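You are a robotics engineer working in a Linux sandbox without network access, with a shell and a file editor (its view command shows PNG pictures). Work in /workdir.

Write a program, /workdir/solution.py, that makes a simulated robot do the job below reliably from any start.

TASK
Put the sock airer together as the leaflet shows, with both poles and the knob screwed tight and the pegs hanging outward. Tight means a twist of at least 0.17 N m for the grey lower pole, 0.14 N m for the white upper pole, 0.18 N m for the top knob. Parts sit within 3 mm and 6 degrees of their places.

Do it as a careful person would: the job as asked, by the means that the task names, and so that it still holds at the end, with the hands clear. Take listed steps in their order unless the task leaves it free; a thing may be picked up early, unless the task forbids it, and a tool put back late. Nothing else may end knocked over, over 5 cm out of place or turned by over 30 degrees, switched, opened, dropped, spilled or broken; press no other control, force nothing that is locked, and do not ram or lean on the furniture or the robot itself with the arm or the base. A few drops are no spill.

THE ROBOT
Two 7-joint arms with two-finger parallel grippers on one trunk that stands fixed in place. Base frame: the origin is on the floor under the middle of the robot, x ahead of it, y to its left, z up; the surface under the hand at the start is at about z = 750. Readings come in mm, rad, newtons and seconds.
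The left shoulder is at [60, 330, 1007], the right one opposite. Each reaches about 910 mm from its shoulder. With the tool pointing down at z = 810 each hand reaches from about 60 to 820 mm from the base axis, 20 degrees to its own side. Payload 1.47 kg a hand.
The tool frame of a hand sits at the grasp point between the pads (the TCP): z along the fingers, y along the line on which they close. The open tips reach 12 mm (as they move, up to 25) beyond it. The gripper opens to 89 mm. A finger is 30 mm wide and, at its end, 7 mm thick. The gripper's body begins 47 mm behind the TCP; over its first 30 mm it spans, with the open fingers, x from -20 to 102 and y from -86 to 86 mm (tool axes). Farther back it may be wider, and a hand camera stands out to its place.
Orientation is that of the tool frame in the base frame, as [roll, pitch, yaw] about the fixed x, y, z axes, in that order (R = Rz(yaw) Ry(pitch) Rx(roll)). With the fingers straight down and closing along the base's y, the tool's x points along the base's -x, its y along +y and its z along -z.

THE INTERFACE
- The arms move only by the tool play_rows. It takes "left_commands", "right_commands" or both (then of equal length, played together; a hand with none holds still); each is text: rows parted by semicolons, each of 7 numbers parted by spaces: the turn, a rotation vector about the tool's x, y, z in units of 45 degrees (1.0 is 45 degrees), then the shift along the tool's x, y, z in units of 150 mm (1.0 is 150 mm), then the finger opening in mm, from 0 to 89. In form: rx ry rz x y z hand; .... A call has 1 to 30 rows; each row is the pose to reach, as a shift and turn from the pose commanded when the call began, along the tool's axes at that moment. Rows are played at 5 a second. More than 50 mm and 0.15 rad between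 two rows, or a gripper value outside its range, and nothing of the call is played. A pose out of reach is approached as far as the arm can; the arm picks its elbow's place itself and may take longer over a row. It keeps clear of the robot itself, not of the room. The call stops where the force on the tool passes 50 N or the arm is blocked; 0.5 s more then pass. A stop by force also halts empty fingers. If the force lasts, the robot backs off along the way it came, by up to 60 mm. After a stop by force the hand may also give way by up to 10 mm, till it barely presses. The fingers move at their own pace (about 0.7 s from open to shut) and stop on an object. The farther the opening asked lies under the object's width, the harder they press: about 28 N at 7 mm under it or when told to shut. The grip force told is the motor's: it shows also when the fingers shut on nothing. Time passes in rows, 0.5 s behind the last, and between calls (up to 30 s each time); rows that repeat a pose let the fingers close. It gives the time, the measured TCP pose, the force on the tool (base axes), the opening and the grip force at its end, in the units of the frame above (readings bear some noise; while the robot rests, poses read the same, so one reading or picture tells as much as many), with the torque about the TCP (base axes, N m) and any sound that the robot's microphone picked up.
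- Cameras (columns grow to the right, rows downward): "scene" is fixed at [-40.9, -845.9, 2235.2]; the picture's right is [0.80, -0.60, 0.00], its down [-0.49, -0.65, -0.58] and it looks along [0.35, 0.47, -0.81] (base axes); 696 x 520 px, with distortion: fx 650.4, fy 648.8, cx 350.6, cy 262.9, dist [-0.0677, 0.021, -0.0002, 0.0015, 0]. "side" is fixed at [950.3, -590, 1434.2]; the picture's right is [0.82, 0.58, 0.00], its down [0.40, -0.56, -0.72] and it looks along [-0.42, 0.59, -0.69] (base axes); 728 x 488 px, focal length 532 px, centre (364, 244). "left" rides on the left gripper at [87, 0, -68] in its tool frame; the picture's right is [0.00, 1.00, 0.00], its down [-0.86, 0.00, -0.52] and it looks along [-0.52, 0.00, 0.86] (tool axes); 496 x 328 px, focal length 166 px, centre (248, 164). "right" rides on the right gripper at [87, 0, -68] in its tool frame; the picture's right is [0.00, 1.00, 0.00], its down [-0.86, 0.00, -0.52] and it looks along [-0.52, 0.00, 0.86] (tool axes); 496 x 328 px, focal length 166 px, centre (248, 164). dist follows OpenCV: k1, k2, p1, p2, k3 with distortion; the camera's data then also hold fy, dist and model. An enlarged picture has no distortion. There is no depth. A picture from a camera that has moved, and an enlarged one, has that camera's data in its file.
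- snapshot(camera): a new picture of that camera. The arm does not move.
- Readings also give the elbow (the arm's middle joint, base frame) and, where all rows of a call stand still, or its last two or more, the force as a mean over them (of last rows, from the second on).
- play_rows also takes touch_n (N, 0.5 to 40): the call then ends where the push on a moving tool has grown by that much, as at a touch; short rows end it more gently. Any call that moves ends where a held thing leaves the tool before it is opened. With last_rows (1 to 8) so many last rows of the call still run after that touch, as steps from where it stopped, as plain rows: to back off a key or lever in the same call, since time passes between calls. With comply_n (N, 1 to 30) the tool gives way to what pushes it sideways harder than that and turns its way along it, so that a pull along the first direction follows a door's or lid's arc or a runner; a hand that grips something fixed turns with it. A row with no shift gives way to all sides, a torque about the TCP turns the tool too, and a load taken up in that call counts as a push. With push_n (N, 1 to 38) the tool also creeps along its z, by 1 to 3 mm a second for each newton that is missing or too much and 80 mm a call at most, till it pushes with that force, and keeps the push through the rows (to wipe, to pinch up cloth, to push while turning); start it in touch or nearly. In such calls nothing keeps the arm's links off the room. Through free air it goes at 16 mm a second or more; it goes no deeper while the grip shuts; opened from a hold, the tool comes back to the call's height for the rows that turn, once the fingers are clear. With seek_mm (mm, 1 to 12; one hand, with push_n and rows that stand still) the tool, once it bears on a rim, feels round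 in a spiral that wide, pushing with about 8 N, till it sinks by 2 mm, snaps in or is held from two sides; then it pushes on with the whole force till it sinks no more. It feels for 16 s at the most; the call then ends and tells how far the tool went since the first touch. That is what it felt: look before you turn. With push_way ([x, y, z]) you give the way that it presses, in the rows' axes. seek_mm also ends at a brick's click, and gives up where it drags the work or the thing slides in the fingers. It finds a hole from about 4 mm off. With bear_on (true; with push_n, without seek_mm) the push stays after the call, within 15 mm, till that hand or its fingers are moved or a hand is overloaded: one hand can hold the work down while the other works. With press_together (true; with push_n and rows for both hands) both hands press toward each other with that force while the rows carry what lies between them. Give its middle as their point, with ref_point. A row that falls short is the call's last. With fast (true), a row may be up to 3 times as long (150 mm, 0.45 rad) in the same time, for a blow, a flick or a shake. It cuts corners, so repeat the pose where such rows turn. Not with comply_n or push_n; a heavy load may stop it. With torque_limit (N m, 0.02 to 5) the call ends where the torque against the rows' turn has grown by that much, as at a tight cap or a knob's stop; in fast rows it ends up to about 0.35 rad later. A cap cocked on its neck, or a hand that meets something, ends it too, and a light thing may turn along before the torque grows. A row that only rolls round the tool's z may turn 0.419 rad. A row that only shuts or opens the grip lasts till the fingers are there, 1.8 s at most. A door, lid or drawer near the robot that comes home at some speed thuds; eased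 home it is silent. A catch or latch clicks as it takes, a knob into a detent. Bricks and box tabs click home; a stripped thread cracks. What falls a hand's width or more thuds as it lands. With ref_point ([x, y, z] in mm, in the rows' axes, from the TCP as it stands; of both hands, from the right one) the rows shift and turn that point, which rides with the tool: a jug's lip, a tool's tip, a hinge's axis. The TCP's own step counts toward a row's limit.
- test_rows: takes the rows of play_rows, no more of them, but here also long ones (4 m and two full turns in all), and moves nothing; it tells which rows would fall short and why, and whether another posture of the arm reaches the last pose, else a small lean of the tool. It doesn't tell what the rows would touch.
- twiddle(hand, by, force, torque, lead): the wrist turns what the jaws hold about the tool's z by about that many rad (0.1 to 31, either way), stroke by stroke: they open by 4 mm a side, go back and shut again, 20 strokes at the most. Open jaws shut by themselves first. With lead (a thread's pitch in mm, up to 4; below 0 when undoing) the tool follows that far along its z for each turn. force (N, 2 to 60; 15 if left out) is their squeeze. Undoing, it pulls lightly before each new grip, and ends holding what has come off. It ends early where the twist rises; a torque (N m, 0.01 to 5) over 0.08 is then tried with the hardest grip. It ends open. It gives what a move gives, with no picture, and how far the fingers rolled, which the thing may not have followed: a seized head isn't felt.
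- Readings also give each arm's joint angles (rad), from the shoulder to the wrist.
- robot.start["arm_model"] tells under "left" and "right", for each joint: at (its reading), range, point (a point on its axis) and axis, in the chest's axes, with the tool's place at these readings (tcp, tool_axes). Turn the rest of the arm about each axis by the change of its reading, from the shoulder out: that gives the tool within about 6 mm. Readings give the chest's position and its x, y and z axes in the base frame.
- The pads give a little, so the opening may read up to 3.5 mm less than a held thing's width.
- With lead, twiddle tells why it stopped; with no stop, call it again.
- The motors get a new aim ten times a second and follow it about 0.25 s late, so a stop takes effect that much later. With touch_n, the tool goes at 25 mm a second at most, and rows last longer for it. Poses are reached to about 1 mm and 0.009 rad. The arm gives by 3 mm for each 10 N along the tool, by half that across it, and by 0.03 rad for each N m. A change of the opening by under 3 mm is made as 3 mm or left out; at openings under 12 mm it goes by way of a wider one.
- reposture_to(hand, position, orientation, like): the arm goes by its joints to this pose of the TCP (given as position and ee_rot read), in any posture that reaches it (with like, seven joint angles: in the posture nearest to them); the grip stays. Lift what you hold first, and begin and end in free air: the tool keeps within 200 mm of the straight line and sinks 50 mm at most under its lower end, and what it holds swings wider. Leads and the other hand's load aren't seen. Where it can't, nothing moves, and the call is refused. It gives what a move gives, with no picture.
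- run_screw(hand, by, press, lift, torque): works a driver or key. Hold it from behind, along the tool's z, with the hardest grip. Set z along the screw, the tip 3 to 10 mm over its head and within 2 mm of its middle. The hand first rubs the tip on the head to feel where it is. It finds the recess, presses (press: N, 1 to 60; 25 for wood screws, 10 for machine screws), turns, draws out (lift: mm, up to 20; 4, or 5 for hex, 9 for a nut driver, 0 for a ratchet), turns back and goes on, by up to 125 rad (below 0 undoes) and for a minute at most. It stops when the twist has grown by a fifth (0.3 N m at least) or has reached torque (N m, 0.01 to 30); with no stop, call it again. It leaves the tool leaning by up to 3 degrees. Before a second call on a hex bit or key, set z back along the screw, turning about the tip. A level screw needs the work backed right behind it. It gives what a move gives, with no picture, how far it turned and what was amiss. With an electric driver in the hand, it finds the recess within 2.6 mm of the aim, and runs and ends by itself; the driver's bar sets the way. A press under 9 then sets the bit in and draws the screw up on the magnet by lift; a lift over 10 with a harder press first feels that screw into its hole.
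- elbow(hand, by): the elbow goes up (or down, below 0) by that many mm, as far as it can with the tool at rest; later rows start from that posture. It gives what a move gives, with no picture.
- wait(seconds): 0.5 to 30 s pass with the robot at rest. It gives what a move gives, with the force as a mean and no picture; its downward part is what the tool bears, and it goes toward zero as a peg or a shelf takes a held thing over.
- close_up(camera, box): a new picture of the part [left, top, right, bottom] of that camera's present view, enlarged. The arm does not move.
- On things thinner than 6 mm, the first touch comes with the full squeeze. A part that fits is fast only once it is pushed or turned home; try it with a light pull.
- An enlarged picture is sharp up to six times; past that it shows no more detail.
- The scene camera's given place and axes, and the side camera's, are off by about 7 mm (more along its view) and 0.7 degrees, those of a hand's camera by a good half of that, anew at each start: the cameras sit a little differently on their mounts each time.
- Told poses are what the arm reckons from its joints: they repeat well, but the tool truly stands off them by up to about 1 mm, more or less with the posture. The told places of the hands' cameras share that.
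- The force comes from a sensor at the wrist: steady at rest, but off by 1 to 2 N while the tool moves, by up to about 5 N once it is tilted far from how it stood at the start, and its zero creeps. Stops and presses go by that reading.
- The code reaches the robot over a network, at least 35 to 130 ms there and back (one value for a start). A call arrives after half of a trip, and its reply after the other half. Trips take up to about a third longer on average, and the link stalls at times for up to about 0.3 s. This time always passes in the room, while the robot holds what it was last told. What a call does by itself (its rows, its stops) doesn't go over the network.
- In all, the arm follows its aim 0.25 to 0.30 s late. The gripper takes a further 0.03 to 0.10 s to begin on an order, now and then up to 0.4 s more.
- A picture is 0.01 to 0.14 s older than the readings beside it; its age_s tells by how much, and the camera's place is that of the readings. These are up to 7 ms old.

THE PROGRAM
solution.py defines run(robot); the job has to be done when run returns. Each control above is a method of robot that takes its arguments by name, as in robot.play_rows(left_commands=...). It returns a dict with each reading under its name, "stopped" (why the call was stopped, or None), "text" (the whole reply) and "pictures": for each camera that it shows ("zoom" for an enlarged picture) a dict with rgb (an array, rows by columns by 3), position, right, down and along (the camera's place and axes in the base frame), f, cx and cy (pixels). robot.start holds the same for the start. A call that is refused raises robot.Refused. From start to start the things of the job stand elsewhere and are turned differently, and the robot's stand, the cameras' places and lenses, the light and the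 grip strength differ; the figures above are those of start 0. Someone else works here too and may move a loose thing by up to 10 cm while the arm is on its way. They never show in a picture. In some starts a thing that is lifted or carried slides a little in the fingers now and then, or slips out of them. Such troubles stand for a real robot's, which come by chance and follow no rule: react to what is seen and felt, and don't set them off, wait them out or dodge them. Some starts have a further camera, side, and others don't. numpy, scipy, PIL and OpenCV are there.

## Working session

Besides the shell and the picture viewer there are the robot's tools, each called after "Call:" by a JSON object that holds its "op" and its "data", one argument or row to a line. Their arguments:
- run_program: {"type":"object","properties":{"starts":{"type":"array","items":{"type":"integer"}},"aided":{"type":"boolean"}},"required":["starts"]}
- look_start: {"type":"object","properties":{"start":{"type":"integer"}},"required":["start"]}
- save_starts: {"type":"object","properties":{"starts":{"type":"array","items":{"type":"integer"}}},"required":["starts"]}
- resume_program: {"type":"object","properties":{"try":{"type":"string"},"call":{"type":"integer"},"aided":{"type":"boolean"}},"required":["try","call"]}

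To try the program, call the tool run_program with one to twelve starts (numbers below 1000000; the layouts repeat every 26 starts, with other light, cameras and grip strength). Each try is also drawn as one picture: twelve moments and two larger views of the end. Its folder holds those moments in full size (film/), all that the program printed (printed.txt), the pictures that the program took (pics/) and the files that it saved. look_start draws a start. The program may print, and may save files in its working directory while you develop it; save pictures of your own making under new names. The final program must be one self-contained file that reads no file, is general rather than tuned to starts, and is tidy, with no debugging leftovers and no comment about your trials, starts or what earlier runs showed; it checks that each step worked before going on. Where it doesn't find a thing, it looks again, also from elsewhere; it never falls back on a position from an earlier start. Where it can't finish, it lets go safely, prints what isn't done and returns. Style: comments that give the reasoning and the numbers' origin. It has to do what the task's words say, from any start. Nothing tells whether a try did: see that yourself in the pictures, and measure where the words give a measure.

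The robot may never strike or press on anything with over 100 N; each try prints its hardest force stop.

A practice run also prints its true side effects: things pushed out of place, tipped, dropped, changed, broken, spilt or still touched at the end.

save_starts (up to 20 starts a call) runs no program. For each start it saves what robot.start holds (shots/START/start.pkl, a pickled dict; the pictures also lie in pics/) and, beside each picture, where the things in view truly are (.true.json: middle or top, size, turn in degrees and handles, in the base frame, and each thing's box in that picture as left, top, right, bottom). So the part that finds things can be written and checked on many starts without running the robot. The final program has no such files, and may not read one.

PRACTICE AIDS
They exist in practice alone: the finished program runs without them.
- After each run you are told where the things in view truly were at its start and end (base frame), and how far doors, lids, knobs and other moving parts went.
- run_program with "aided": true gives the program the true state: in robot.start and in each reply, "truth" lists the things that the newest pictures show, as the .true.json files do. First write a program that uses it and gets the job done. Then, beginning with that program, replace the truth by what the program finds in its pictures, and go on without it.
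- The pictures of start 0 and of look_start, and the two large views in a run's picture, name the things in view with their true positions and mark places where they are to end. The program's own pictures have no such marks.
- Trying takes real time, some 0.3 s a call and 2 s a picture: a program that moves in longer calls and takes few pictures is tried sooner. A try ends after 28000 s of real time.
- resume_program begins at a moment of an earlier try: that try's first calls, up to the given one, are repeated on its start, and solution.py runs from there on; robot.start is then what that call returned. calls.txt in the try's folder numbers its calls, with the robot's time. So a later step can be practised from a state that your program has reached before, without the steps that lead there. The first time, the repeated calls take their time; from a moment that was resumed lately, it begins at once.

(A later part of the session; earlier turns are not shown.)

```bash
cd /workdir; cat src/e_scene.py; cat dev/ed.py; cat dev/tools.py; cat dev/st.py
```

```text
# ----------------------------------------------------------------------------------------
# The scene: what stands where, and how the hands get about in it and look at it.
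# ----------------------------------------------------------------------------------------
class Scene:
    def __init__(self, robot):
        self.left, self.right = self.hands = Hand(robot, "left"), Hand(robot, "right")
        self.left.other, self.right.other = self.right, self.left
        self.fixtures, self.loose, self.fitted = [], [], []
        self.last_seen = []                 # the shapes and places of parts that have gone missing
        self.unsure = []                    # loose parts that want a closer look
        self.misses = []                    # tool poses at which a grasp has failed
        self.random = np.random.default_rng(0)
        self.airer = Frame(np.eye(4))       # the foot's middle; it turns with the hub

    @property
    def bodies(self):
        return self.fixtures + self.loose + self.fitted

    @property
    def things(self):
        """The bodies, less those that only stand for room to keep out of."""
        return [body for body in self.bodies if body.shape.tint]

    @property
    def held(self):
        return [hand.held for hand in self.hands if hand.held]

    def hands_for(self, point):
        """Both hands, that on the point's side of the airer first."""
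        return self.hands[::1 if point[1] > self.airer.T[1, 3] else -1]

    def edge_distance(self, point):
        """How far a point lies within the table's near edges."""
        return min(point[:2] - self.rack.T[:2, 3] - TABLE_CORNER)

    def obstacles(self, hand, but=()):
        """All that a hand may meet or that may block its view, the other hand included."""
        return [body for body in (*self.bodies, hand.other.body, hand.other.held) if body and body not in but]

    # -- clearance --
    @staticmethod
    def gap(movers, obstacles, far=30.0, enough=-1.0):
        """The least distance of the movers from the table and the obstacles; the search ends under enough."""
        gap = min(far, *(mover.lowest - TABLE_Z for mover in movers))
        for mover, body in itertools.product(movers, obstacles):
            if gap < enough:
                break
            gap = min(gap, mover.gap(body, max(gap, 1.0)))
        return gap

    def limb_gap(self, hand, q, with_other=True):
        limbs = hand.chain.limbs(q)
        large = [body for body in self.bodies if body.shape.radius > 40] + [hand.other.body] * with_other
        gaps = [limbs[:, 2] - TABLE_Z + 1e3 * (limbs[:, 0] < 200)] + [body.distance(limbs, 200) for body in large]
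        if with_other:
            theirs, mine = hand.other.limbs, Body(hand.body.shape, hand.chain.forward(q)[0])
            gaps += [(norm(limbs[:, None] - theirs) - LIMB_RADII).min(1), mine.distance(theirs, 200)]
        return (np.min(gaps, 0) - LIMB_RADII).min()

    def hand_gap(self, hand, q, far, with_other=True, enough=-1.0):
        """The clearance of an arm, its hand and what that holds at these joint angles."""
        T = hand.chain.forward(q)[0]
        movers = [Body(hand.body.shape, T)] + ([Body(hand.held.shape, T @ hand.held.T)] if hand.held else [])
        gap = self.gap(movers, self.obstacles(hand) if with_other else self.bodies, far, enough)
        return gap if gap < enough else min(gap, self.limb_gap(hand, q, with_other))

    # -- getting about --
    def route(self, hand, T, q, with_other=True, detours=0):
        """The joint angles at the ends of legs that lead to T, each straight in the joints; or None.

        At either end the hand rises no more than it must: straight up, slanting away from the airer,
        out to its own side, or backward. In between it goes straight, by its home, or by a random detour.
        Near an end that is itself cramped, the way need only open out: steeply, if it can.
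        """
        ends = [(end, joints, self.hand_gap(hand, joints, 25, with_other)) for end, joints in ((hand.T, hand.q), (T, q))]
        rises = [(0, 0, 0, 0), (30, 0, 90, 0), (0, 0, 0, 100)]
        rises += [(up, up * slant, 0, 0) for up in (50, 110, 180, 270) for slant in (0, 0.5)]
        vias = [hand.home_joints, *filter(hand.chain.easy, (hand.q + q) / 2 + self.random.normal(0, 0.5, (detours, 7)))]

        @functools.cache
        def stop(end, rise):
            if end is None:
                return vias[rise]
            place, joints, _ = ends[end]
            away, inward = (unit(way * (1, 1, 0)) for way in ((place - self.airer.T)[:3, 3], hand.shoulder - place[:3, 3]))
            for back in (0, 60, 140) if any(rise) else ():
                raised = pose(rise @ np.array([Z, away, hand.sign * Y, -place[:3, 2]]) + back * inward) @ place
                for solved in (hand.chain.solve(raised, joints), hand.chain.posture(raised)):
                    if hand.chain.easy(solved):
                        return solved
            return None if any(rise) else joints

        @functools.cache
        def clear(a, b, slope):
            qa, qb = stop(*a), stop(*b)
            if qa is None or qb is None:
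                return False
            # The way is checked every 25 mm, and three times as often where it is narrow.
            n = 3 * int((apart(*(hand.chain.forward(joints)[0] for joints in (qa, qb)))[0] + 150 * np.abs(qb - qa).max()) / 25) + 6
            for i in sorted(range(1, n + 1), key=lambda i: (i % 3, abs(i - n / 2))):
                joints = qa + (qb - qa) * i / n
                place = hand.chain.forward(joints)[0]
                need = min(12 if detours else 22, *(gap - 4 + slope * apart(place, end)[0] for end, _, gap in ends))
                if (need < 12 or not i % 3) and self.hand_gap(hand, joints, 25, with_other, need) < need:
                    return False
            return True

        pairs = sorted(itertools.product(rises, repeat=2), key=lambda pair: np.sum(np.multiply(pair, (1, 2, 1.5, 3))))
        kinds = [([], 0.3)] * any(gap < 18 for *_, gap in ends) + [([], 0.1)] + [([(None, i)], 0.1) for i in range(len(vias))]
        for (via, slope), (first, last) in itertools.product(kinds, pairs):
            stops = list(dict.fromkeys([(0, rises[0]), (0, first), *via, (1, last), (1, rises[0])]))
            if all(clear(*leg, slope) for leg in sorted(zip(stops, stops[1:]), key=lambda leg: leg[0][0] != leg[1][0])):
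                return [stop(*key) for key in stops[1:]]
        return None

    def follow(self, hand, legs):
        for joints in legs or ():
            if np.abs(joints - hand.q).max() > 0.02 and (stopped := hand.swing_to(joints)):
                raise Trouble(f"the {hand.side} hand was stopped on its way: {stopped}")
        return bool(legs)

    def travel(self, hand, T, q):
        """Takes the hand through free air to T, after sending the other one home if it is in the way."""
        def send_home(which, detours=0):
            return self.follow(which, self.route(which, which.home, which.home_joints, detours=detours))

        free = self.hand_gap(hand, q, 25) >= self.hand_gap(hand, q, 25, False) or hand.other.held
        if free and self.follow(hand, self.route(hand, T, q)):
            return
        for detours in (0, 80):
            if not send_home(hand.other, detours) and send_home(hand, detours):     # they hem each other in
                send_home(hand.other, detours)
            if self.follow(hand, self.route(hand, T, q, detours=detours)):
                return
        note("no way", hand.T, hand.q, self.hand_gap(hand, hand.q, 25), self.limb_gap(hand, hand.q), T, q, self.hand_gap(hand, q, 25), self.limb_gap(hand, q))  #DEV
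        raise Trouble(f"no clear way for the {hand.side} hand")

    def go_home(self, hand):
        self.travel(hand, hand.home, hand.home_joints)

    def visit(self, hand, T, q, need):
        """Travels to T if the hand has need mm of room there and a way to it; tells whether it did."""
        if q is None or self.hand_gap(hand, q, need + 5, False) < need or not self.route(hand, T, q, False):
            return False
        self.travel(hand, T, q)
        return True

    # -- looking --
    def viewpoints(self, hand, point, far=230, apart_from=(), but=(), leans=(12, 30, 45), spread=50):
        """Poses and joints with a clear view of point: the nearest first that are spread degrees off the eyes given."""
        choices = [hand.T] + [pose(point) @ T for more in (0, 70) for lean in leans for T in gazes(far + more, lean)]
        cameras = np.array(choices) @ hand.mount.T
        sights = cameras[:, :3, 3] - point
        crowded = sum(np.maximum(0, spread - angle(sights, eye - point) / DEG) for eye in apart_from)
        aside = np.maximum(0, angle(-sights, cameras[:, :3, 2]) / DEG - 30) + np.maximum(0, min(leans) - angle(sights, Z) / DEG)
        distance, turned = np.transpose([apart(hand.T, T) for T in choices])
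        across = np.maximum(0, 90 - hand.sign * (np.array(choices) @ (0, 0, -250, 1))[:, 1])    # of the wrist
        costs = (12 * (crowded + aside) + 2 * np.maximum(0, norm(sights) - far) + 3 * across
                 + distance / 2 + 70 * turned + 60 * (distance > 1))
        blockers = [body for body in self.obstacles(hand, but) if body.distance(point[None])[0] > 6 or body is hand.other.body]
        for i in np.argsort(costs):
            T, eye = choices[i], cameras[i, :3, 3]
            if not hand.chain.may_reach(T) or (norm(np.linspace(eye, point, 12)[:, None] - hand.other.limbs) < LIMB_RADII).any():
                continue
            if not any(body.hides(eye, point[None], 2).any() for body in (*blockers, Body(gripper(round(hand.width), False), T))):
                q = hand.chain.posture(T, swivels=[0.0]) if i else hand.q
                if not i or q is not None and self.hand_gap(hand, q, 35, enough=30) >= 30:
                    yield T, q

    def can_watch(self, hand, point, leans):
        """Whether the hand can look at a point from two sides. From one, a thin post's depth may come out 4 mm off."""
        sights = []
        with hand.supposed(hand.home_joints):
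            for T, q in self.viewpoints(hand, point, leans=leans):
                if q is not hand.q:
                    sights.append(apply(T, hand.mount.T[:3, 3]) - point)
                    if angle(np.array(sights), sights[-1]).max() > 24 * DEG:
                        return True
        return False

    def glance(self, point, radius):
        """Enlarged views of a point from where the hands are."""
        return [view for hand in self.hands for view in hand.look(point, radius)]

    def look_round(self, hand, point, radius, count, far=230, but=(), seen=(), **more):
        """Enlarged views of a point from several sides, other than those that it has been seen from."""
        views = []
        for _ in range(count):
            for T, q in itertools.islice(self.viewpoints(hand, point, far, [v.eye for v in (*seen, *views)], but, **more), 25):
                if q is hand.q or self.route(hand, T, q):
                    self.travel(hand, T, q)
                    views += hand.look(point, radius)
                    break
        return views

    def overview(self, hand, eye, lean):
        """A wide view from about that place, leaning forward by lean degrees; none if there is no getting there."""
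        for more in ((0, 0, 0), (30, 0, 0), (0, 0, 40), (-40, 0, 80), (60, 0, 80), (-100, 0, 110)):
            T = gaze(np.add(eye, more), 0, np.pi, lean * DEG)
            if self.visit(hand, T, hand.chain.posture(T), 30):
                return hand.look()
        return []


def sub(f,a,b,n=1):
    f='/workdir/'+f if '/' in f else __import__('glob').glob(f'/workdir/src/{f}_*.py')[0]
    s=open(f).read(); assert a in s,(f,a); open(f,'w').write(s.replace(a,b,n))
def func(f,name,new):
    """replace the def/class `name` by new text"""
    import re,glob
    f=glob.glob(f'/workdir/src/{f}_*.py')[0]; s=open(f).read()
    m=re.search(r'^( *)(def|class) %s\b.*\n((\1 +.*\n)|\n(?=\n*\1 +\S))*'%name,s,re.M); assert m,name
    open(f,'w').write(s[:m.start()]+new.lstrip('\n')+s[m.end():])
import os; os.environ["OPENBLAS_NUM_THREADS"]="1"
import sys,glob,pickle,time,os,json
sys.path.insert(0,'/workdir')
import mont
for _f in sorted(glob.glob('/workdir/src/[a-y]_*.py')): exec(compile(open(_f).read(),_f,'exec'))
np.set_printoptions(precision=2,suppress=True,linewidth=170)
NOM=pose((86.6,0,-67.5),np.array([[0,1,0],[-.8555,0,-.5178],[-.5178,0,.8555]]).T)
NOM[:3,:3]=Rotation.from_matrix(NOM[:3,:3]).as_matrix()
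def told(pic): return pose(pic['position'],Rotation.from_matrix(np.column_stack([pic['right'],pic['down'],pic['along']])).as_matrix())
def draw(view,bodies,others=(),k=1,crop=False,gamma=.8):
    im=(255*(view.rgb/255)**gamma).astype('uint8')
    im=cv2.resize(im,None,fx=k,fy=k,interpolation=cv2.INTER_CUBIC); allp=[]
    for b in bodies:
        r=find_edges(b,view,.7,[*bodies,*others])
        if r is None: continue
        pts,lever,off,w,outer=r
        for p,o,ww,l in zip((view.project(pts)+.5)*k-.5,off,w,norm(lever)):
            ok=ww>.05 and abs(o)<.8+.3*l
            cv2.circle(im,(int(p[0]*16),int(p[1]*16)),12 if k>1 else 6,(0,255,0) if ok else (255,0,255),-1,cv2.LINE_AA,4); allp.append(p)
    if crop and allp:
        a=np.maximum(0,np.min(allp,0)-15).astype(int); b=(np.max(allp,0)+15).astype(int); im=im[a[1]:b[1],a[0]:b[0]]
    return im
def fit_shape(make,par,groups,iters=6,sig=None,reach0=2.5):
    """groups: list of (bodies, views, free, others). Schur-marginalised GN on shape params"""
    par=dict(par); keys=list(par); p0=np.array([par[k] for k in keys])
    for it in range(iters):
        reach=max(.7,reach0*.65**it)
        H=np.diag([1/(sig or {}).get(k,1.5)**2 for k in keys]); g=-H@(np.array([par[k] for k in keys])-p0); cache={}; res=[]
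        for bodies,views,free,others in groups:
            for b in bodies:
                if hasattr(b,'arg'):
                    if b.arg not in cache: cache[b.arg]=[make(b.arg,**par)]+[make(b.arg,**{**par,k:par[k]+1e-3}) for k in keys]
                    b.shape=cache[b.arg][0]
            for f in free:
                if not hasattr(f,'T00'): f.T00=f.T.copy()
            slots={f:slice(6*i,6*i+6) for i,f in enumerate(free)}; n=6*len(free); m=len(keys)
            prior=np.concatenate([np.repeat(s,6//len(s)) for s in free.values()]+[[]])**-2.
            drift=np.concatenate([np.r_[turn_of(inv(f.T00)@f.T),(inv(f.T00)@f.T)[:3,3]] for f in free]+[[]])
            A=np.diag(np.r_[prior,np.zeros(m)]); bb=np.r_[-prior*drift,np.zeros(m)]
            for body in bodies:
                for view in getattr(body,'views',views):
                    r=find_edges(body,view,reach,others)
                    if r is None: continue
                    pts,lever,off,w,outer=r; pm=norm(lever); res+=list((off/pm)[w>.3])
                    w=w/(1+(off/(.3+.3*reach*pm))**2)**2/((.4*pm)**2+.5)
                    J=np.zeros((len(off),n+m))
                    for frame,W,sign in ((body,body.world,1),(view.station,view.station.T,-1),(view.mount,view.camera,-1),(body.carrier,body.carrier and body.carrier.T,1)):
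                        if frame in slots: J[:,slots[frame]]+=sign*np.hstack([cross(pts-W[:3,3],lever)@W[:3,:3],lever@W[:3,:3]])
                    if hasattr(body,'arg'):
                        eye=apply(inv(body.world),view.eye)
                        for j,sh in enumerate(cache[body.arg][1:]):
                            sh.crosses=lambda e,p,until=1:np.zeros(len(p),bool)
                            P=sh.outline(eye)[0]
                            if len(P)==len(body.shown) and np.median(norm(apply(body.world,P[body.shown])-pts))<.01: J[:,n+j]=np.clip(dot(apply(body.world,P[body.shown])-pts,lever)/1e-3,-5*pm,5*pm)
                    A+=J.T@(J*w[:,None]); bb+=J.T@(w*off)
            Ai=np.linalg.inv(A[:n,:n]) if n else np.zeros((0,0))
            H+=A[n:,n:]-A[n:,:n]@Ai@A[:n,n:]; g+=bb[n:]-A[n:,:n]@Ai@bb[:n]
            bodies[0]._sol=(Ai,A[:n,n:],bb[:n],slots)
        d=np.linalg.solve(H,g)
        for k,v in zip(keys,d): par[k]+=v
        for bodies,*_ in groups:
            Ai,B,b1,slots=bodies[0]._sol; st=Ai@(b1-B@d)
            for f,s in slots.items(): f.T=f.T@pose(st[s][3:])@turn(st[s][:3])
    print('med res %.3f'%np.median(np.abs(res)),', '.join('%s=%.2f(%.2f)'%(k,par[k],s) for k,s in zip(keys,np.sqrt(np.diag(np.linalg.inv(H))))))
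    return par
def load6(s):
    P=pickle.load(open(f'/workdir/runs/006_start{s}/data.pkl','rb')); M={k:Frame(T) for k,T in pickle.load(open('/workdir/dev/mounts6.pkl','rb'))[s].items()}
    st={}; G={}
    for d in P['data']:
        if d['side'] not in G:
            px=d['pic']['rgb'][40:200,100:400].reshape(-1,3).astype(float); px=px[(px.min(1)>.72*px.max(1))&(px.mean(1)>60)]; c=np.median(px/px.mean(1)[:,None],0); G[d['side']]=1/c
        k=(d['side'],tuple(d['p']))
        if k not in st: st[k]=Frame(between(told(d['pic'])@inv(NOM),pose(d['p'],d['R']),.5))
        d['mk']=lambda d=d,k=k:View(d['pic'],st[k],M[d['side']],G[d['side']],[Body(gripper(round(d['w']),False),np.eye(4),st[k])])
    P['G']=G
    return P

import inspect
defs=lambda f:{k:float(v.default) for k,v in inspect.signature(f).parameters.items() if k!='arg'}
SHAPES={s.name:s for s in (FOOT,DISH,HUB,ARM,PEG,RACK,LOWER,UPPER,DISC,KNOB,BOARD,LEAFLET,TROLLEY,LAUNDRY)}
def loadv(run):
    out=[]; st={}; M={}
    with open((run if run[0]=='/' else f'/workdir/runs/{run}')+'/views.pkl','rb') as f:
        while True:
            try: d=pickle.load(f)
            except Exception: break
            def mk(d=d):
                s=st.setdefault((d['sid'],d['station'][:3,3].round(-1).tobytes()),Frame(d['station'])); v=View({**d['pic'],'rgb':cv2.imdecode(d['jpg'],1)},s,M.setdefault((d['side'],d['mount'].tobytes()),Frame(d['mount'])),d['gains'],[Body(gripper(round(d['w']),False),np.eye(4),s)])
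                v.state=[Body(SHAPES[n],T) for n,T,q in d['state'] if n in SHAPES]; v.other=Body(gripper(round(d['other'][1])),d['other'][0]); v.d=d; return v
            out.append(mk)
    return out

def camera_of(picture):
    axes = Rotation.from_matrix(np.column_stack([picture[key] for key in ("right", "down", "along")]))
    return pose(picture["position"], axes.as_matrix())
"""exec: gives job(path) = Job with a saved state, on the mock"""
__name__='st'; exec(open('/workdir/dev/mock.py').read()); os.chdir('/tmp'); exec(compile(open('/workdir/src/z_job.py').read(),'/workdir/src/z_job.py','exec')); exec(open('/workdir/dev/debug.py').read()); _LOG=sys.stdout; trace=keep=lambda *a:None
def job(path):
    d=pickle.load(open(path if path[0]=='/' else '/workdir/runs/'+path,'rb')); B=[Body(SH[n],T) for n,T,q in d['fix']+d['loose']]+[Body(SH[n],d['airer']@T) for n,T,q in d['fitted']]
    M=Mock(pickle.load(open('/workdir/shots/0/start.pkl','rb')),B); S=Job(M); set_state(S,d)
    for h in S.hands: h.mount.T,h.gains,h.opening=CAMERA_MOUNT,1.,89
    return S
def homed(S):
    for h in S.hands:
        q=h.chain.posture(h.home); h.q,h.T,h.aim,h.limbs=q,h.home,h.home,h.chain.limbs(q); h.body=Body(gripper(30),h.T)
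        m=h.robot.H[h.side]; m.q,m.T=q,h.home
    return S
def why(S,body,spare=10,most=12):
    for cost,hand,g,T in sorted(S.picks(body,spare),key=lambda p:p[0])[:most]:
        M=[Body(gripper(round(g.width+8)),T@shift(z=-b)) for b in (0,20,45)]+[Body(gripper(round(g.width)),shift(z=45)@T)]
        gaps={o.shape.name+('*' if o is body else ''):round(float(min(m.gap(o) for m in (M[:3] if o is body else M))),1) for o in sorted(S.bodies,key=lambda o:-min(m.gap(o) for m in M))}
        q=hand.chain.posture(T@shift(z=-45),shift(z=45)@T,T)
        print('%.1f'%cost,hand.side[0],T[:3,3].round(),'ap',T[:3,2].round(1),'x',T[:3,0].round(1),'low %.1f'%(M[0].lowest-750),{k:v for k,v in gaps.items() if v<1.5},None if q is None else 'limb %.0f'%S.limb_gap(hand,hand.chain.solve(T,q),False))
```

```bash
cd /workdir; cat src/z_job.py
```

```text
# ----------------------------------------------------------------------------------------
# The job.
# ----------------------------------------------------------------------------------------
class Step:
    """A step of the leaflet: parts of a shape go down over depth mm onto a base, to their seats
    in the airer's frame. Threaded parts stop short by their thread and are then twisted tight."""

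    def __init__(self, shape, base, height, depth, radius=0.0, twist=0.0):
        self.shape, self.base, self.depth, self.twist, self.central = shape, base, depth, twist, not radius
        self.seats = [spin @ shift(radius, 0, height) for spin in SIXTHS[:6 if radius else 1]]


# Each height is that of the parts under it.
STEPS = [Step(DISH, FOOT, 16, 18), Step(LOWER, FOOT, 20, 14, twist=0.17), Step(UPPER, LOWER, 90, 13, twist=0.14),
         Step(HUB, UPPER, 155, 58), Step(ARM, HUB, 175, 26, radius=22), Step(DISC, UPPER, 185, 28),
         Step(KNOB, UPPER, 201, 12, twist=0.18), Step(PEG, ARM, 185, 15, radius=120)]
# An arm droops over the hub's rim till the knob clamps it, and a peg leans by the play in its socket.
DROOP = {ARM: about(18 * X, turn(4 * DEG * Y)), PEG: turn(5 * DEG * Y)}
THREAD = 9.0            # mm, at most, by which a threaded part stands proud before it is turned
TWIST_MARGIN = 0.07     # N m: the wrist's torque reading is off by up to 0.03
LOW = (45, 58, 70)      # degrees off the vertical from which a camera sees under a hovering part
PASS_COST = 1.5         # what passing a part to the other hand counts, against an awkward grasp


class Job(Handling):
    def __init__(self, robot):
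        super().__init__(robot)
        self.seats = {}         # where each fitted part belongs
        self.pending = None     # the part that is on the airer, but not yet seen to sit or not yet tight
        self.last_hold = None   # the hand and the grasp with which that was put on
        self.landings = 0       # how often the present part has landed on a rim
        self.mishaps = Trouble, robot.Refused

    # -- getting ready --
    def survey(self):
        self.loose = []
        first = self.first_look()
        self.calibrate()
        self.seats[self.fitted[0]] = np.eye(4)
        views = {hand: self.overviews(hand) for hand in self.hands}
        self.fixtures[1:] = self.find_fixtures(sum(views.values(), first))
        for hand, shapes in zip(self.hands, ((DISH, HUB, DISC, KNOB, LOWER, UPPER), (ARM, PEG))):
            self.take_stock(hand, shapes, views[hand])
            if shapes := list(filter(self.missing, shapes)):
                self.take_stock(hand, shapes, self.overviews(hand, -90))
        self.fixtures = [body for body in self.fixtures if body.shape is not UNSURVEYED]
        self.look_closer()

    def site(self):
        """Where the foot is best drawn to: both hands have to reach over the whole airer, whose
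        arms should not roof over the parts that are needed after them."""
        now = self.airer.T[:3, 3]
        front = self.rack.T[0, 3] + TABLE_CORNER[0] + 90      # its rim 15 mm from the table's edge
        later = [body.middle[:2] for body in self.loose if body.shape in (DISC, KNOB, PEG)]

        def cost(spot):
            far = sum(max(0, norm(spot[:2] - hand.shoulder[:2]) - 530) for hand in self.hands)
            return far + 2 * max([0] + [210 - norm(spot[:2] - part) for part in later]) + 0.2 * norm(spot - now)

        spots = lattice((front, now[1] - 60, TABLE_Z), (max(front, now[0]), now[1] + 60, TABLE_Z), 10).reshape(-1, 3)
        for spot in sorted([now, *spots], key=cost):
            way = [Body(FOOT, pose(place)) for place in np.linspace(spot, now, 6, endpoint=False)]
            if spot is now or all(foot.gap(body, 15) > 12 for foot in way for body in self.fixtures + self.loose):
                return spot

    def draw_foot(self):
        """Slides the foot to its site. It is too heavy to lift; a pad pushes its stud, which lies
        loosely between the fingers, so that the hand may lean for reach."""
        for _ in range(3):
            foot, way = self.fitted[0], self.site() - self.airer.T[:3, 3]
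            note("DRAW", way)  #DEV
            if norm(way) < 25:
                return
            hands = self.hands[::1 if foot.middle[1] > 0 else -1]
            for lean, hand, k in itertools.product((0, 0.17, 0.3), hands, (1, -1)):
                approach = apply(turn(lean * unit(cross(foot.middle - hand.shoulder, Z))), -Z)
                T = frame_zy(apply(foot.world, (20 + 18 * lean) * Z) - tip_of(20) * approach, approach, k * way)
                access = self.access(hand, T, 12, [-HOVER * approach, way, way / 2], foot)
                if access:
                    break
            else:
                raise Trouble("the foot is out of reach")
            self.reach(hand, T @ shift(z=-HOVER), 20, access[1])
            before = foot.middle
            if self.refit_airer(hand.look(before, 85)) and norm(foot.middle - before) < 4:
                if not hand.line(T, 4, touch_n=TOUCH):
                    hand.line(pose(way + 14 * unit(way)) @ T, 5, touch_n=25)    # 6 mm of play, and the arm gives 8
                    if hand.force @ unit(way) < -4:                             # the foot drags with about 10 N
                        self.airer.T = shift(*(hand.T - T)[:2, 3] - 6 * unit(way)[:2]) @ self.airer.T
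                    hand.line(pose(-5 * unit(way)) @ hand.T)
                hand.line(hand.T @ shift(z=-HOVER), 10)
            self.find_airer()
        raise Trouble("the foot does not follow the hand")

    # -- fetching a part --
    def free_seats(self, step):
        return [seat for seat in step.seats if not any(self.seats[body] is seat for body in self.fitted)]

    def fitting(self, hand, grasp, step, margin=0):
        """A free seat that the hand reaches with that grasp while the other can watch: the seat,
        the tool's pose there, the opening and the joints above it; or None. A grasp that is only
        planned needs a margin (mm), as the part will not sit just so in the fingers.

        The loose hub tips under two arms on one side, so they are kept in balance; else they go on
        from the left, so as not to roof over the rack. Pegs go on from the right, since those
        that are passed to the left hand find the seats on the left easiest.
        """
        options = [(seat, self.airer.T @ seat @ spin @ grasp.T)
                   for seat in self.free_seats(step) * grasp.final for spin in spins_of(step.shape)]

        def cost(option):
            outward = apply(self.airer.T, option[0][:3, 3]) - hand.shoulder
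            load = sum((self.seats[body] for body in self.fitted if body.shape is ARM), option[0])[:2, 0]
            order = {PEG: outward[1] / 15, ARM: 20 * (norm(load) > 1.1) - norm(outward) / 30}.get(step.shape, 0)
            return angle(option[1][:2, 0], outward[:2]) / 2 - 3 * option[1][:2, 2] @ unit(outward[:2]) + order

        for seat, T in sorted(options, key=cost):
            ways = [(step.depth + 30) * Z, -HOVER * T[:3, 2]]
            # Lining up may lean the tool by 3 degrees, which moves the wrist by 14 mm.
            if all(hand.chain.may_reach(pose(way) @ T, 14 + 6 * margin) for way in ways):
                if access := self.access(hand, T, grasp.width, ways, need=margin - 0.5):
                    with hand.supposed(access[1]):
                        if step.shape is not PEG or self.can_watch(hand.other, self.mouth(step, seat), LOW):
                            return seat, T, *access
        return None

    def planner(self, step):
        """Gives plan(hand, grasp, passes): the next move on the way from that grasp to a seat
        with just so many passes from hand to hand, or None."""
        firm = sorted(grasps_of(step.shape), key=lambda grasp: grasp.cost + angle(grasp.T[:3, 2], -Z) * grasp.final)
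        firm = [grasp for grasp in firm if grasp.cost < (0.7 if step.shape is PEG else 1.25)]

        @functools.cache
        def plan(hand, grasp, passes):
            if not passes:
                return self.fitting(hand, grasp, step, margin=1)
            for taken in firm:
                if norm(taken.pads - grasp.pads) > 25 * (step.shape is PEG) and plan(hand.other, taken, passes - 1):
                    for spin in spins_of(step.shape)[::2]:
                        if meeting := self.meeting(hand, grasp, taken.spun(spin)):
                            return taken.spun(spin), *meeting
            return None

        return plan

    def best_pick(self, body, plan):
        """The hand, grasp, tool pose, opening and joints with which a part is easiest to bring to a seat; or None."""
        options = [(cost + PASS_COST * passes, passes, *pick) for cost, *pick in self.picks(body) for passes in range(4)]
        accesses = {}
        for _, passes, hand, grasp, T in sorted(options, key=lambda option: option[0]):
            if passes or grasp.final:
                if id(T) not in accesses:
                    accesses[id(T)] = self.access(hand, T, grasp.width, [-HOVER * T[:3, 2], HOVER * Z], body)
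                # For want of a plan with up to two passes, the part is taken to be set down in the open.
                if (accesses[id(T)] and (passes == 3 or plan(hand, grasp, passes))
                        and self.route(hand, T @ shift(z=-HOVER), accesses[id(T)][1], False)):
                    return hand, grasp, T, *accesses[id(T)]
        note("no grasp", body, len(accesses), sum(map(bool, accesses.values())))  #DEV
        return None

    def take(self, step, plan):
        """Picks up the nearest part of that step that the fingers get round, or else slides one into the open."""
        if not any(body.shape is step.shape for body in self.loose):
            self.search(step.shape)
        parts = sorted((body for body in self.loose if body.shape is step.shape),
                       key=lambda body: norm(body.middle - self.airer.T[:3, 3]))
        lying = [body for body in parts if body.shape in (PEG, DISC) or abs(body.world[2, 2]) < 0.5]
        for body in parts:
            if pick := self.best_pick(body, plan):
                return self.pick(body, *pick)
            if body.shape is ARM and body in lying and self.drag_out(body):     # before the others roof it over
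                break
        else:
            if step.shape is ARM or not any(map(self.drag_out, lying)):
                self.misses.clear()
        for body in parts:
            self.lose(body)
        raise Trouble(f"there is no getting at the {step.shape.name}")

    def fetch(self, step):
        """Gets a part of that step into a hand that can fit it; gives the hand and the fitting."""
        if not self.held:
            self.take(step, self.planner(step))
        for _ in range(4):
            hand, plan = self.left if self.left.held else self.right, self.planner(step)
            grasp = Grasp(inv(hand.held.T), hand.width, final=hand.grasp.final and self.landings < 5)
            self.landings *= grasp.final        # a hold that keeps failing is changed for another
            if fitting := self.fitting(hand, grasp, step):
                return hand, *fitting
            passing = plan(hand, grasp, 1) or plan(hand, grasp, 2)
            if not passing:
                break
            self.hand_over(hand, *passing)
        self.set_down(self.left if self.left.held else self.right)
        raise Trouble(f"the {step.shape.name} cannot be fitted as it is held")

    # -- fitting it --
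    def mouth(self, step, seat):
        """The top of what a part goes down over."""
        return apply(self.airer.T @ seat, step.depth * Z)

    def base_of(self, step, seat):
        return min((body for body in self.fitted if body.shape is step.base),
                   key=lambda body: norm(body.middle - apply(self.airer.T, seat[:3, 3])))

    def place_of(self, step, seat, body):
        """Where a part belongs, going by its base as that was measured. A round part keeps its turn."""
        base = self.base_of(step, seat)
        place = base.world @ inv(self.seats[base]) @ seat
        if not step.central:
            return place
        return pose(place[:3, 3]) @ swing(body.world[:3, 2], place[:3, 2]) @ pose(R=body.world[:3, :3])

    def line_up(self, hand, step, seat):
        """Measures the held part and its base in the same pictures, so that the errors of the
        arms' readings cancel, and gives the tool's pose with the part seated."""
        body, base = hand.held, self.base_of(step, seat)
        point, radius = self.mouth(step, seat), max(55, body.shape.radius + 10)
        but = [body, *self.fitted] * (body.shape is not PEG)        # only a post is small enough to be hidden
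        views = hand.look(point, radius) or hand.look()
        for enough in (LIKELY, DOUBTFUL):
            views += self.look_round(hand.other, point, radius, 2, but=but, seen=views, leans=LOW)
            found = self.refit_airer(views)
            if found and self.measure(body, views) > enough:
                break
        else:
            hand.line(shift(z=HOVER) @ hand.aim, 10)
            if not found:
                self.find_airer()
            raise Trouble(f"the {body.shape.name if found else 'airer'} is not where it was")
        if base.shape is ARM:       # it is clamped level, but has 2 degrees of play in its slot
            starts = [self.seats[base] @ turn(way) for way in (0 * Z, 0.02 * Z, -0.02 * Z, 0.02 * Y, -0.02 * Y)]
            self.measure(base, views, starts, (0.005, 0.005, 0.02, 0.5, 0.2, 0.3))
        free = {view.station: STATION_SLACK for view in views[1:]}
        free |= {body: (0.1, 3) if views[1:] else (0.005, 0.3), self.airer: (1e-4, 1e-4, 0.02, 2, 2, 0.5),
                 base: (0.002 if step.central else 0.015, 0.3)}
        near = [other for other in self.fitted if other is base or other.distance(point[None], 99)[0] < 60]
        fit([body, *near], views, free, (2, 1.5, 1, 0.7, 0.7), self.fitted)
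        note("lined up", len(views), body.quality, hand.grasp.T @ body.T, "base", base.quality, inv(self.seats[base]) @ base.T, self.airer.T[2, 3])  #DEV
        return self.place_of(step, seat, body) @ inv(body.T)

    def lift_off(self, hand, step, T, why):
        hand.line(shift(z=T[2, 3] + step.depth + 20 - hand.T[2, 3]) @ hand.T, 4, touch_n=12)
        raise Trouble(f"the {step.shape.name} {why}")

    def insert(self, hand, step, T):
        """Lowers the held part to T by feel. If it lands on a rim, it feels round for the way in; but
        rubbing would turn the wheel, so an arm or a peg is lifted, to be lined up anew."""
        def proud():
            return hand.T[2, 3] - T[2, 3] - THREAD * bool(step.twist)

        # From the third attempt on, the aim goes round by the golden angle, as far out as a part has play.
        aside = apply(turn(2.4 * self.landings * Z), 0.9 * (self.landings > 1) * X)
        hand.trim(pose(aside + (step.depth + 3) * Z) @ T, step=3, touch_n=TOUCH)
        hand.line(shift(z=-9) @ hand.aim, 1, touch_n=3) or hand.line(shift(z=4 - step.depth) @ hand.aim, 2, touch_n=4)
        note("proud", (hand.T - T)[:3, 3], hand.force)  #DEV
        if proud() > 2.5 and step.central:
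            hand.play([hand.aim] * 2, push_n=6, seek_mm=2.5, push_way=(-hand.T[2, :3]).tolist())
            note("proud after seek", (hand.T - T)[:3, 3])  #DEV
        if proud() > 2.8 or hand.width < EMPTY:
            self.landings += 1
            self.lift_off(hand, step, T, "does not go down")
        # What is let go under pressure jumps.
        hand.line(shift(z=max(T[2, 3], hand.T[2, 3]) - hand.aim[2, 3]) @ hand.aim)
        if not step.central:        # held far from its mouth, it may have swung up instead of going down
            body, before = hand.held, hand.held.T
            self.measure(body, self.glance(body.middle, body.shape.radius + 15), [before])
            note("down", body.quality, body.seen, inv(before) @ body.T)  #DEV
            if body.quality < (LIKELY if body.shape is PEG else 0.45) or not close(before, body.T, 3.5, 0.1):
                self.landings, body.T = self.landings + 1, before
                self.lift_off(hand, step, T, "has shifted in the fingers")

    def sits(self, step, body, proud):
        """Whether a part is seen in its place, at most proud mm over it. In doubt, a hand looks from more sides."""
        seat, others = self.seats[body], self.fitted
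        point, radius = apply(self.place_of(step, seat, body), body.shape.middle), max(55, body.shape.radius + 15)
        hand = min(self.hands, key=lambda hand: norm(hand.T[:3, 3] - point))
        views = self.glance(point, radius)
        for again in (False, True):
            if again:
                views += self.look_round(hand, point, radius, 2, but=self.fitted, seen=views, leans=(45, 58))
            self.fitted = [other for other in others if other is not body]
            found = self.refit_airer(views, [body])
            self.fitted, place = others, self.place_of(step, seat, body)
            starts = [shift(z=z) @ place @ DROOP.get(body.shape, np.eye(4)) @ shake
                      for shake in shakes_of(body.shape)[:1 + 8 * (again or body.shape is HUB)] for z in (0, 5, 10, step.depth)]
            self.measure(body, views, [inv(self.airer.T) @ T for T in starts])
            off = inv(self.place_of(step, seat, body)) @ body.world
            note("INSPECT", body, len(views), off, "z %.1f" % body.T[2, 3])  #DEV
            # No part has more than 1 mm of play: one that has missed stands aside by its stud's width.
            if (body.quality > (DOUBTFUL if again else LIKELY) and off[2, 3] < proud and norm(off[:2, 3]) < 5
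                    and norm(turn_of(off)) < (6 if body.shape is PEG else 9) * DEG):
                return True
        if body.quality > DOUBTFUL:
            return False
        body.T = seat
        self.lose(body) if found else self.find_airer()
        raise Trouble(f"the {step.shape.name} is not to be seen in its place")

    def take_back(self, step, body):
        """Takes a badly seated part off again. It is eased straight first: cocked, it would lift its base along."""
        hand, grasp = self.last_hold
        T, seated = body.world @ grasp.T, self.place_of(step, self.seats[body], body) @ grasp.T
        access = self.access(hand, T, grasp.width, [-HOVER * T[:3, 2]], body, need=0)
        if not access:
            raise Trouble(f"the {body.shape.name} sits badly and is out of reach")
        self.reach(hand, T @ shift(z=-HOVER), *access)
        self.close_on(hand, T, grasp, body)
        self.fitted.remove(body)
        hand.line(seated, 1, touch_n=4)
        self.lift_off(hand, step, seated, "does not sit in its place")

    def put_on(self, step):
        hand, seat, T, opening, q = self.fetch(step)
        body = hand.held
        note("FIT", hand.side, step.shape.name, seat[:3, 3], T)  #DEV
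        self.travel(hand, shift(z=step.depth + 30) @ T, q)
        try:
            for _ in range(3):
                if hand.line(shift(z=step.depth + 9) @ T, 5, touch_n=TOUCH):
                    hand.line(shift(z=8) @ hand.T)
                guess, T = T, self.line_up(hand, step, seat)
                if close(guess, T, 6, 0.1):
                    break
            self.insert(hand, step, T)
        except Trouble:
            if hand.width > EMPTY:      # else the part has slipped out, and may have fallen into its seat
                raise
        self.pending, self.seats[body], self.last_hold = body, seat, (hand, Grasp(inv(body.T), hand.width, final=True))
        self.fitted.append(body)
        self.let_go(hand, opening, self.airer)

    def tighten(self, step, body):
        """Screws a part down from straight above till the twist is reached, and sees that it is down."""
        grasp = grasps_of(step.shape)[0]
        axis = apply(body.world, grasp.pads)
        options = [(hand, shift(*axis[:2], body.world[2, 3]) @ spin @ grasp.T)
                   for hand in sorted(self.hands, key=lambda hand: norm(hand.T[:3, 3] - axis))
                   for spin in sorted(spins_of(step.shape), key=lambda spin: -(spin @ grasp.T)[0, 0])]
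        for hand, T in options:
            if access := self.access(hand, T, grasp.width, [HOVER * Z], body, need=0.5):
                break
        else:
            raise Trouble(f"the {step.shape.name} is out of reach")
        if step.shape is KNOB:      # the arms may swing round with it
            self.go_home(hand.other)
        self.reach(hand, shift(z=HOVER) @ T, *access)
        tight, stopped = False, hand.line(T, 4, touch_n=TOUCH)
        for _ in range(4):
            if not stopped:
                reply = hand.call("twiddle", hand=hand.side, by=18, force=20, torque=step.twist + TWIST_MARGIN, lead=1.25)
                tight = "rose to the torque" in reply["text"]
                stopped = reply["stopped"] or "stopped:" in reply["text"]
        self.let_go(hand, access[0])
        if not self.sits(step, body, 2.5) or not tight:
            raise Trouble(f"the {step.shape.name} is not screwed tight")
        for part in self.fitted:        # all are clamped now
            part.T = self.seats[part]

    def fit_part(self, step):
        if self.pending not in self.fitted:
            self.put_on(step)
        body = self.pending
        if not self.sits(step, body, 3.5 + THREAD * bool(step.twist)):
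            self.take_back(step, body)
        if step.twist:
            self.tighten(step, body)
        if body.shape is HUB:       # the airer's frame turns with its slots
            self.airer.T = pose(self.airer.T[:3, 3]) @ turn(heading(body.world) * Z)
        if step.central:
            body.T = self.seats[body]
        self.pending, self.landings = None, 0

    # -- the whole --
    def recover(self):
        """After trouble: sees what the hands still hold, and how, and looks for what has gone missing."""
        for hand in self.hands:
            if hand.held:
                hand.fingers(0)
                if hand.width < EMPTY:
                    self.lose(hand.held)
                else:
                    self.check_held(hand)
        while self.last_seen and not self.held:
            self.look_for(*self.last_seen.pop(), 125)
            self.look_closer()

    def persist(self, action, *arguments, attempts=16):
        for attempt in range(attempts):
            try:
                if attempt:
                    self.recover()
                return action(*arguments)
            except self.mishaps:
                note("TROUBLE", sys.exc_info()[1])  #DEV
                if attempt == attempts - 1:
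                    raise

    def assemble(self):
        self.persist(self.survey)
        checkpoint(self, "survey")  #DEV
        self.persist(self.draw_foot)
        self.build()

    def build(self):
        for step in STEPS:
            while self.free_seats(step):
                checkpoint(self, step.shape.name[:4] + str(len(self.free_seats(step))))  #DEV
                self.persist(self.fit_part, step)
        # A push of 2 N on an arm's end may have undone a thread. The knob's twist passes through all three.
        checkpoint(self, "last")  #DEV
        self.pending = next(body for body in self.fitted if body.shape is KNOB)
        self.persist(self.fit_part, next(step for step in STEPS if step.shape is KNOB))
        checkpoint(self, "end")  #DEV

    def leave(self):
        """Sets down what the hands still hold, and takes them clear."""
        for hand in sorted(self.hands, key=lambda hand: not hand.held):
            with contextlib.suppress(*self.mishaps):
                if hand.held:
                    self.set_down(hand)
                self.go_home(hand)


def run(robot):
    job = Job(robot)
    globals()["_SCENE"] = job  #DEV
    try:
        job.assemble()
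        print("The airer is put together.")
    except (Impasse, *job.mishaps) as mishap:
        left = [f"{len(job.free_seats(step))} x {step.shape.name}" for step in STEPS if job.free_seats(step)]
        print(f"Not done: {mishap}. Still to fit: {', '.join(left) or 'nothing'}. The threads have not had their last check.")
    finally:
        job.leave()
```

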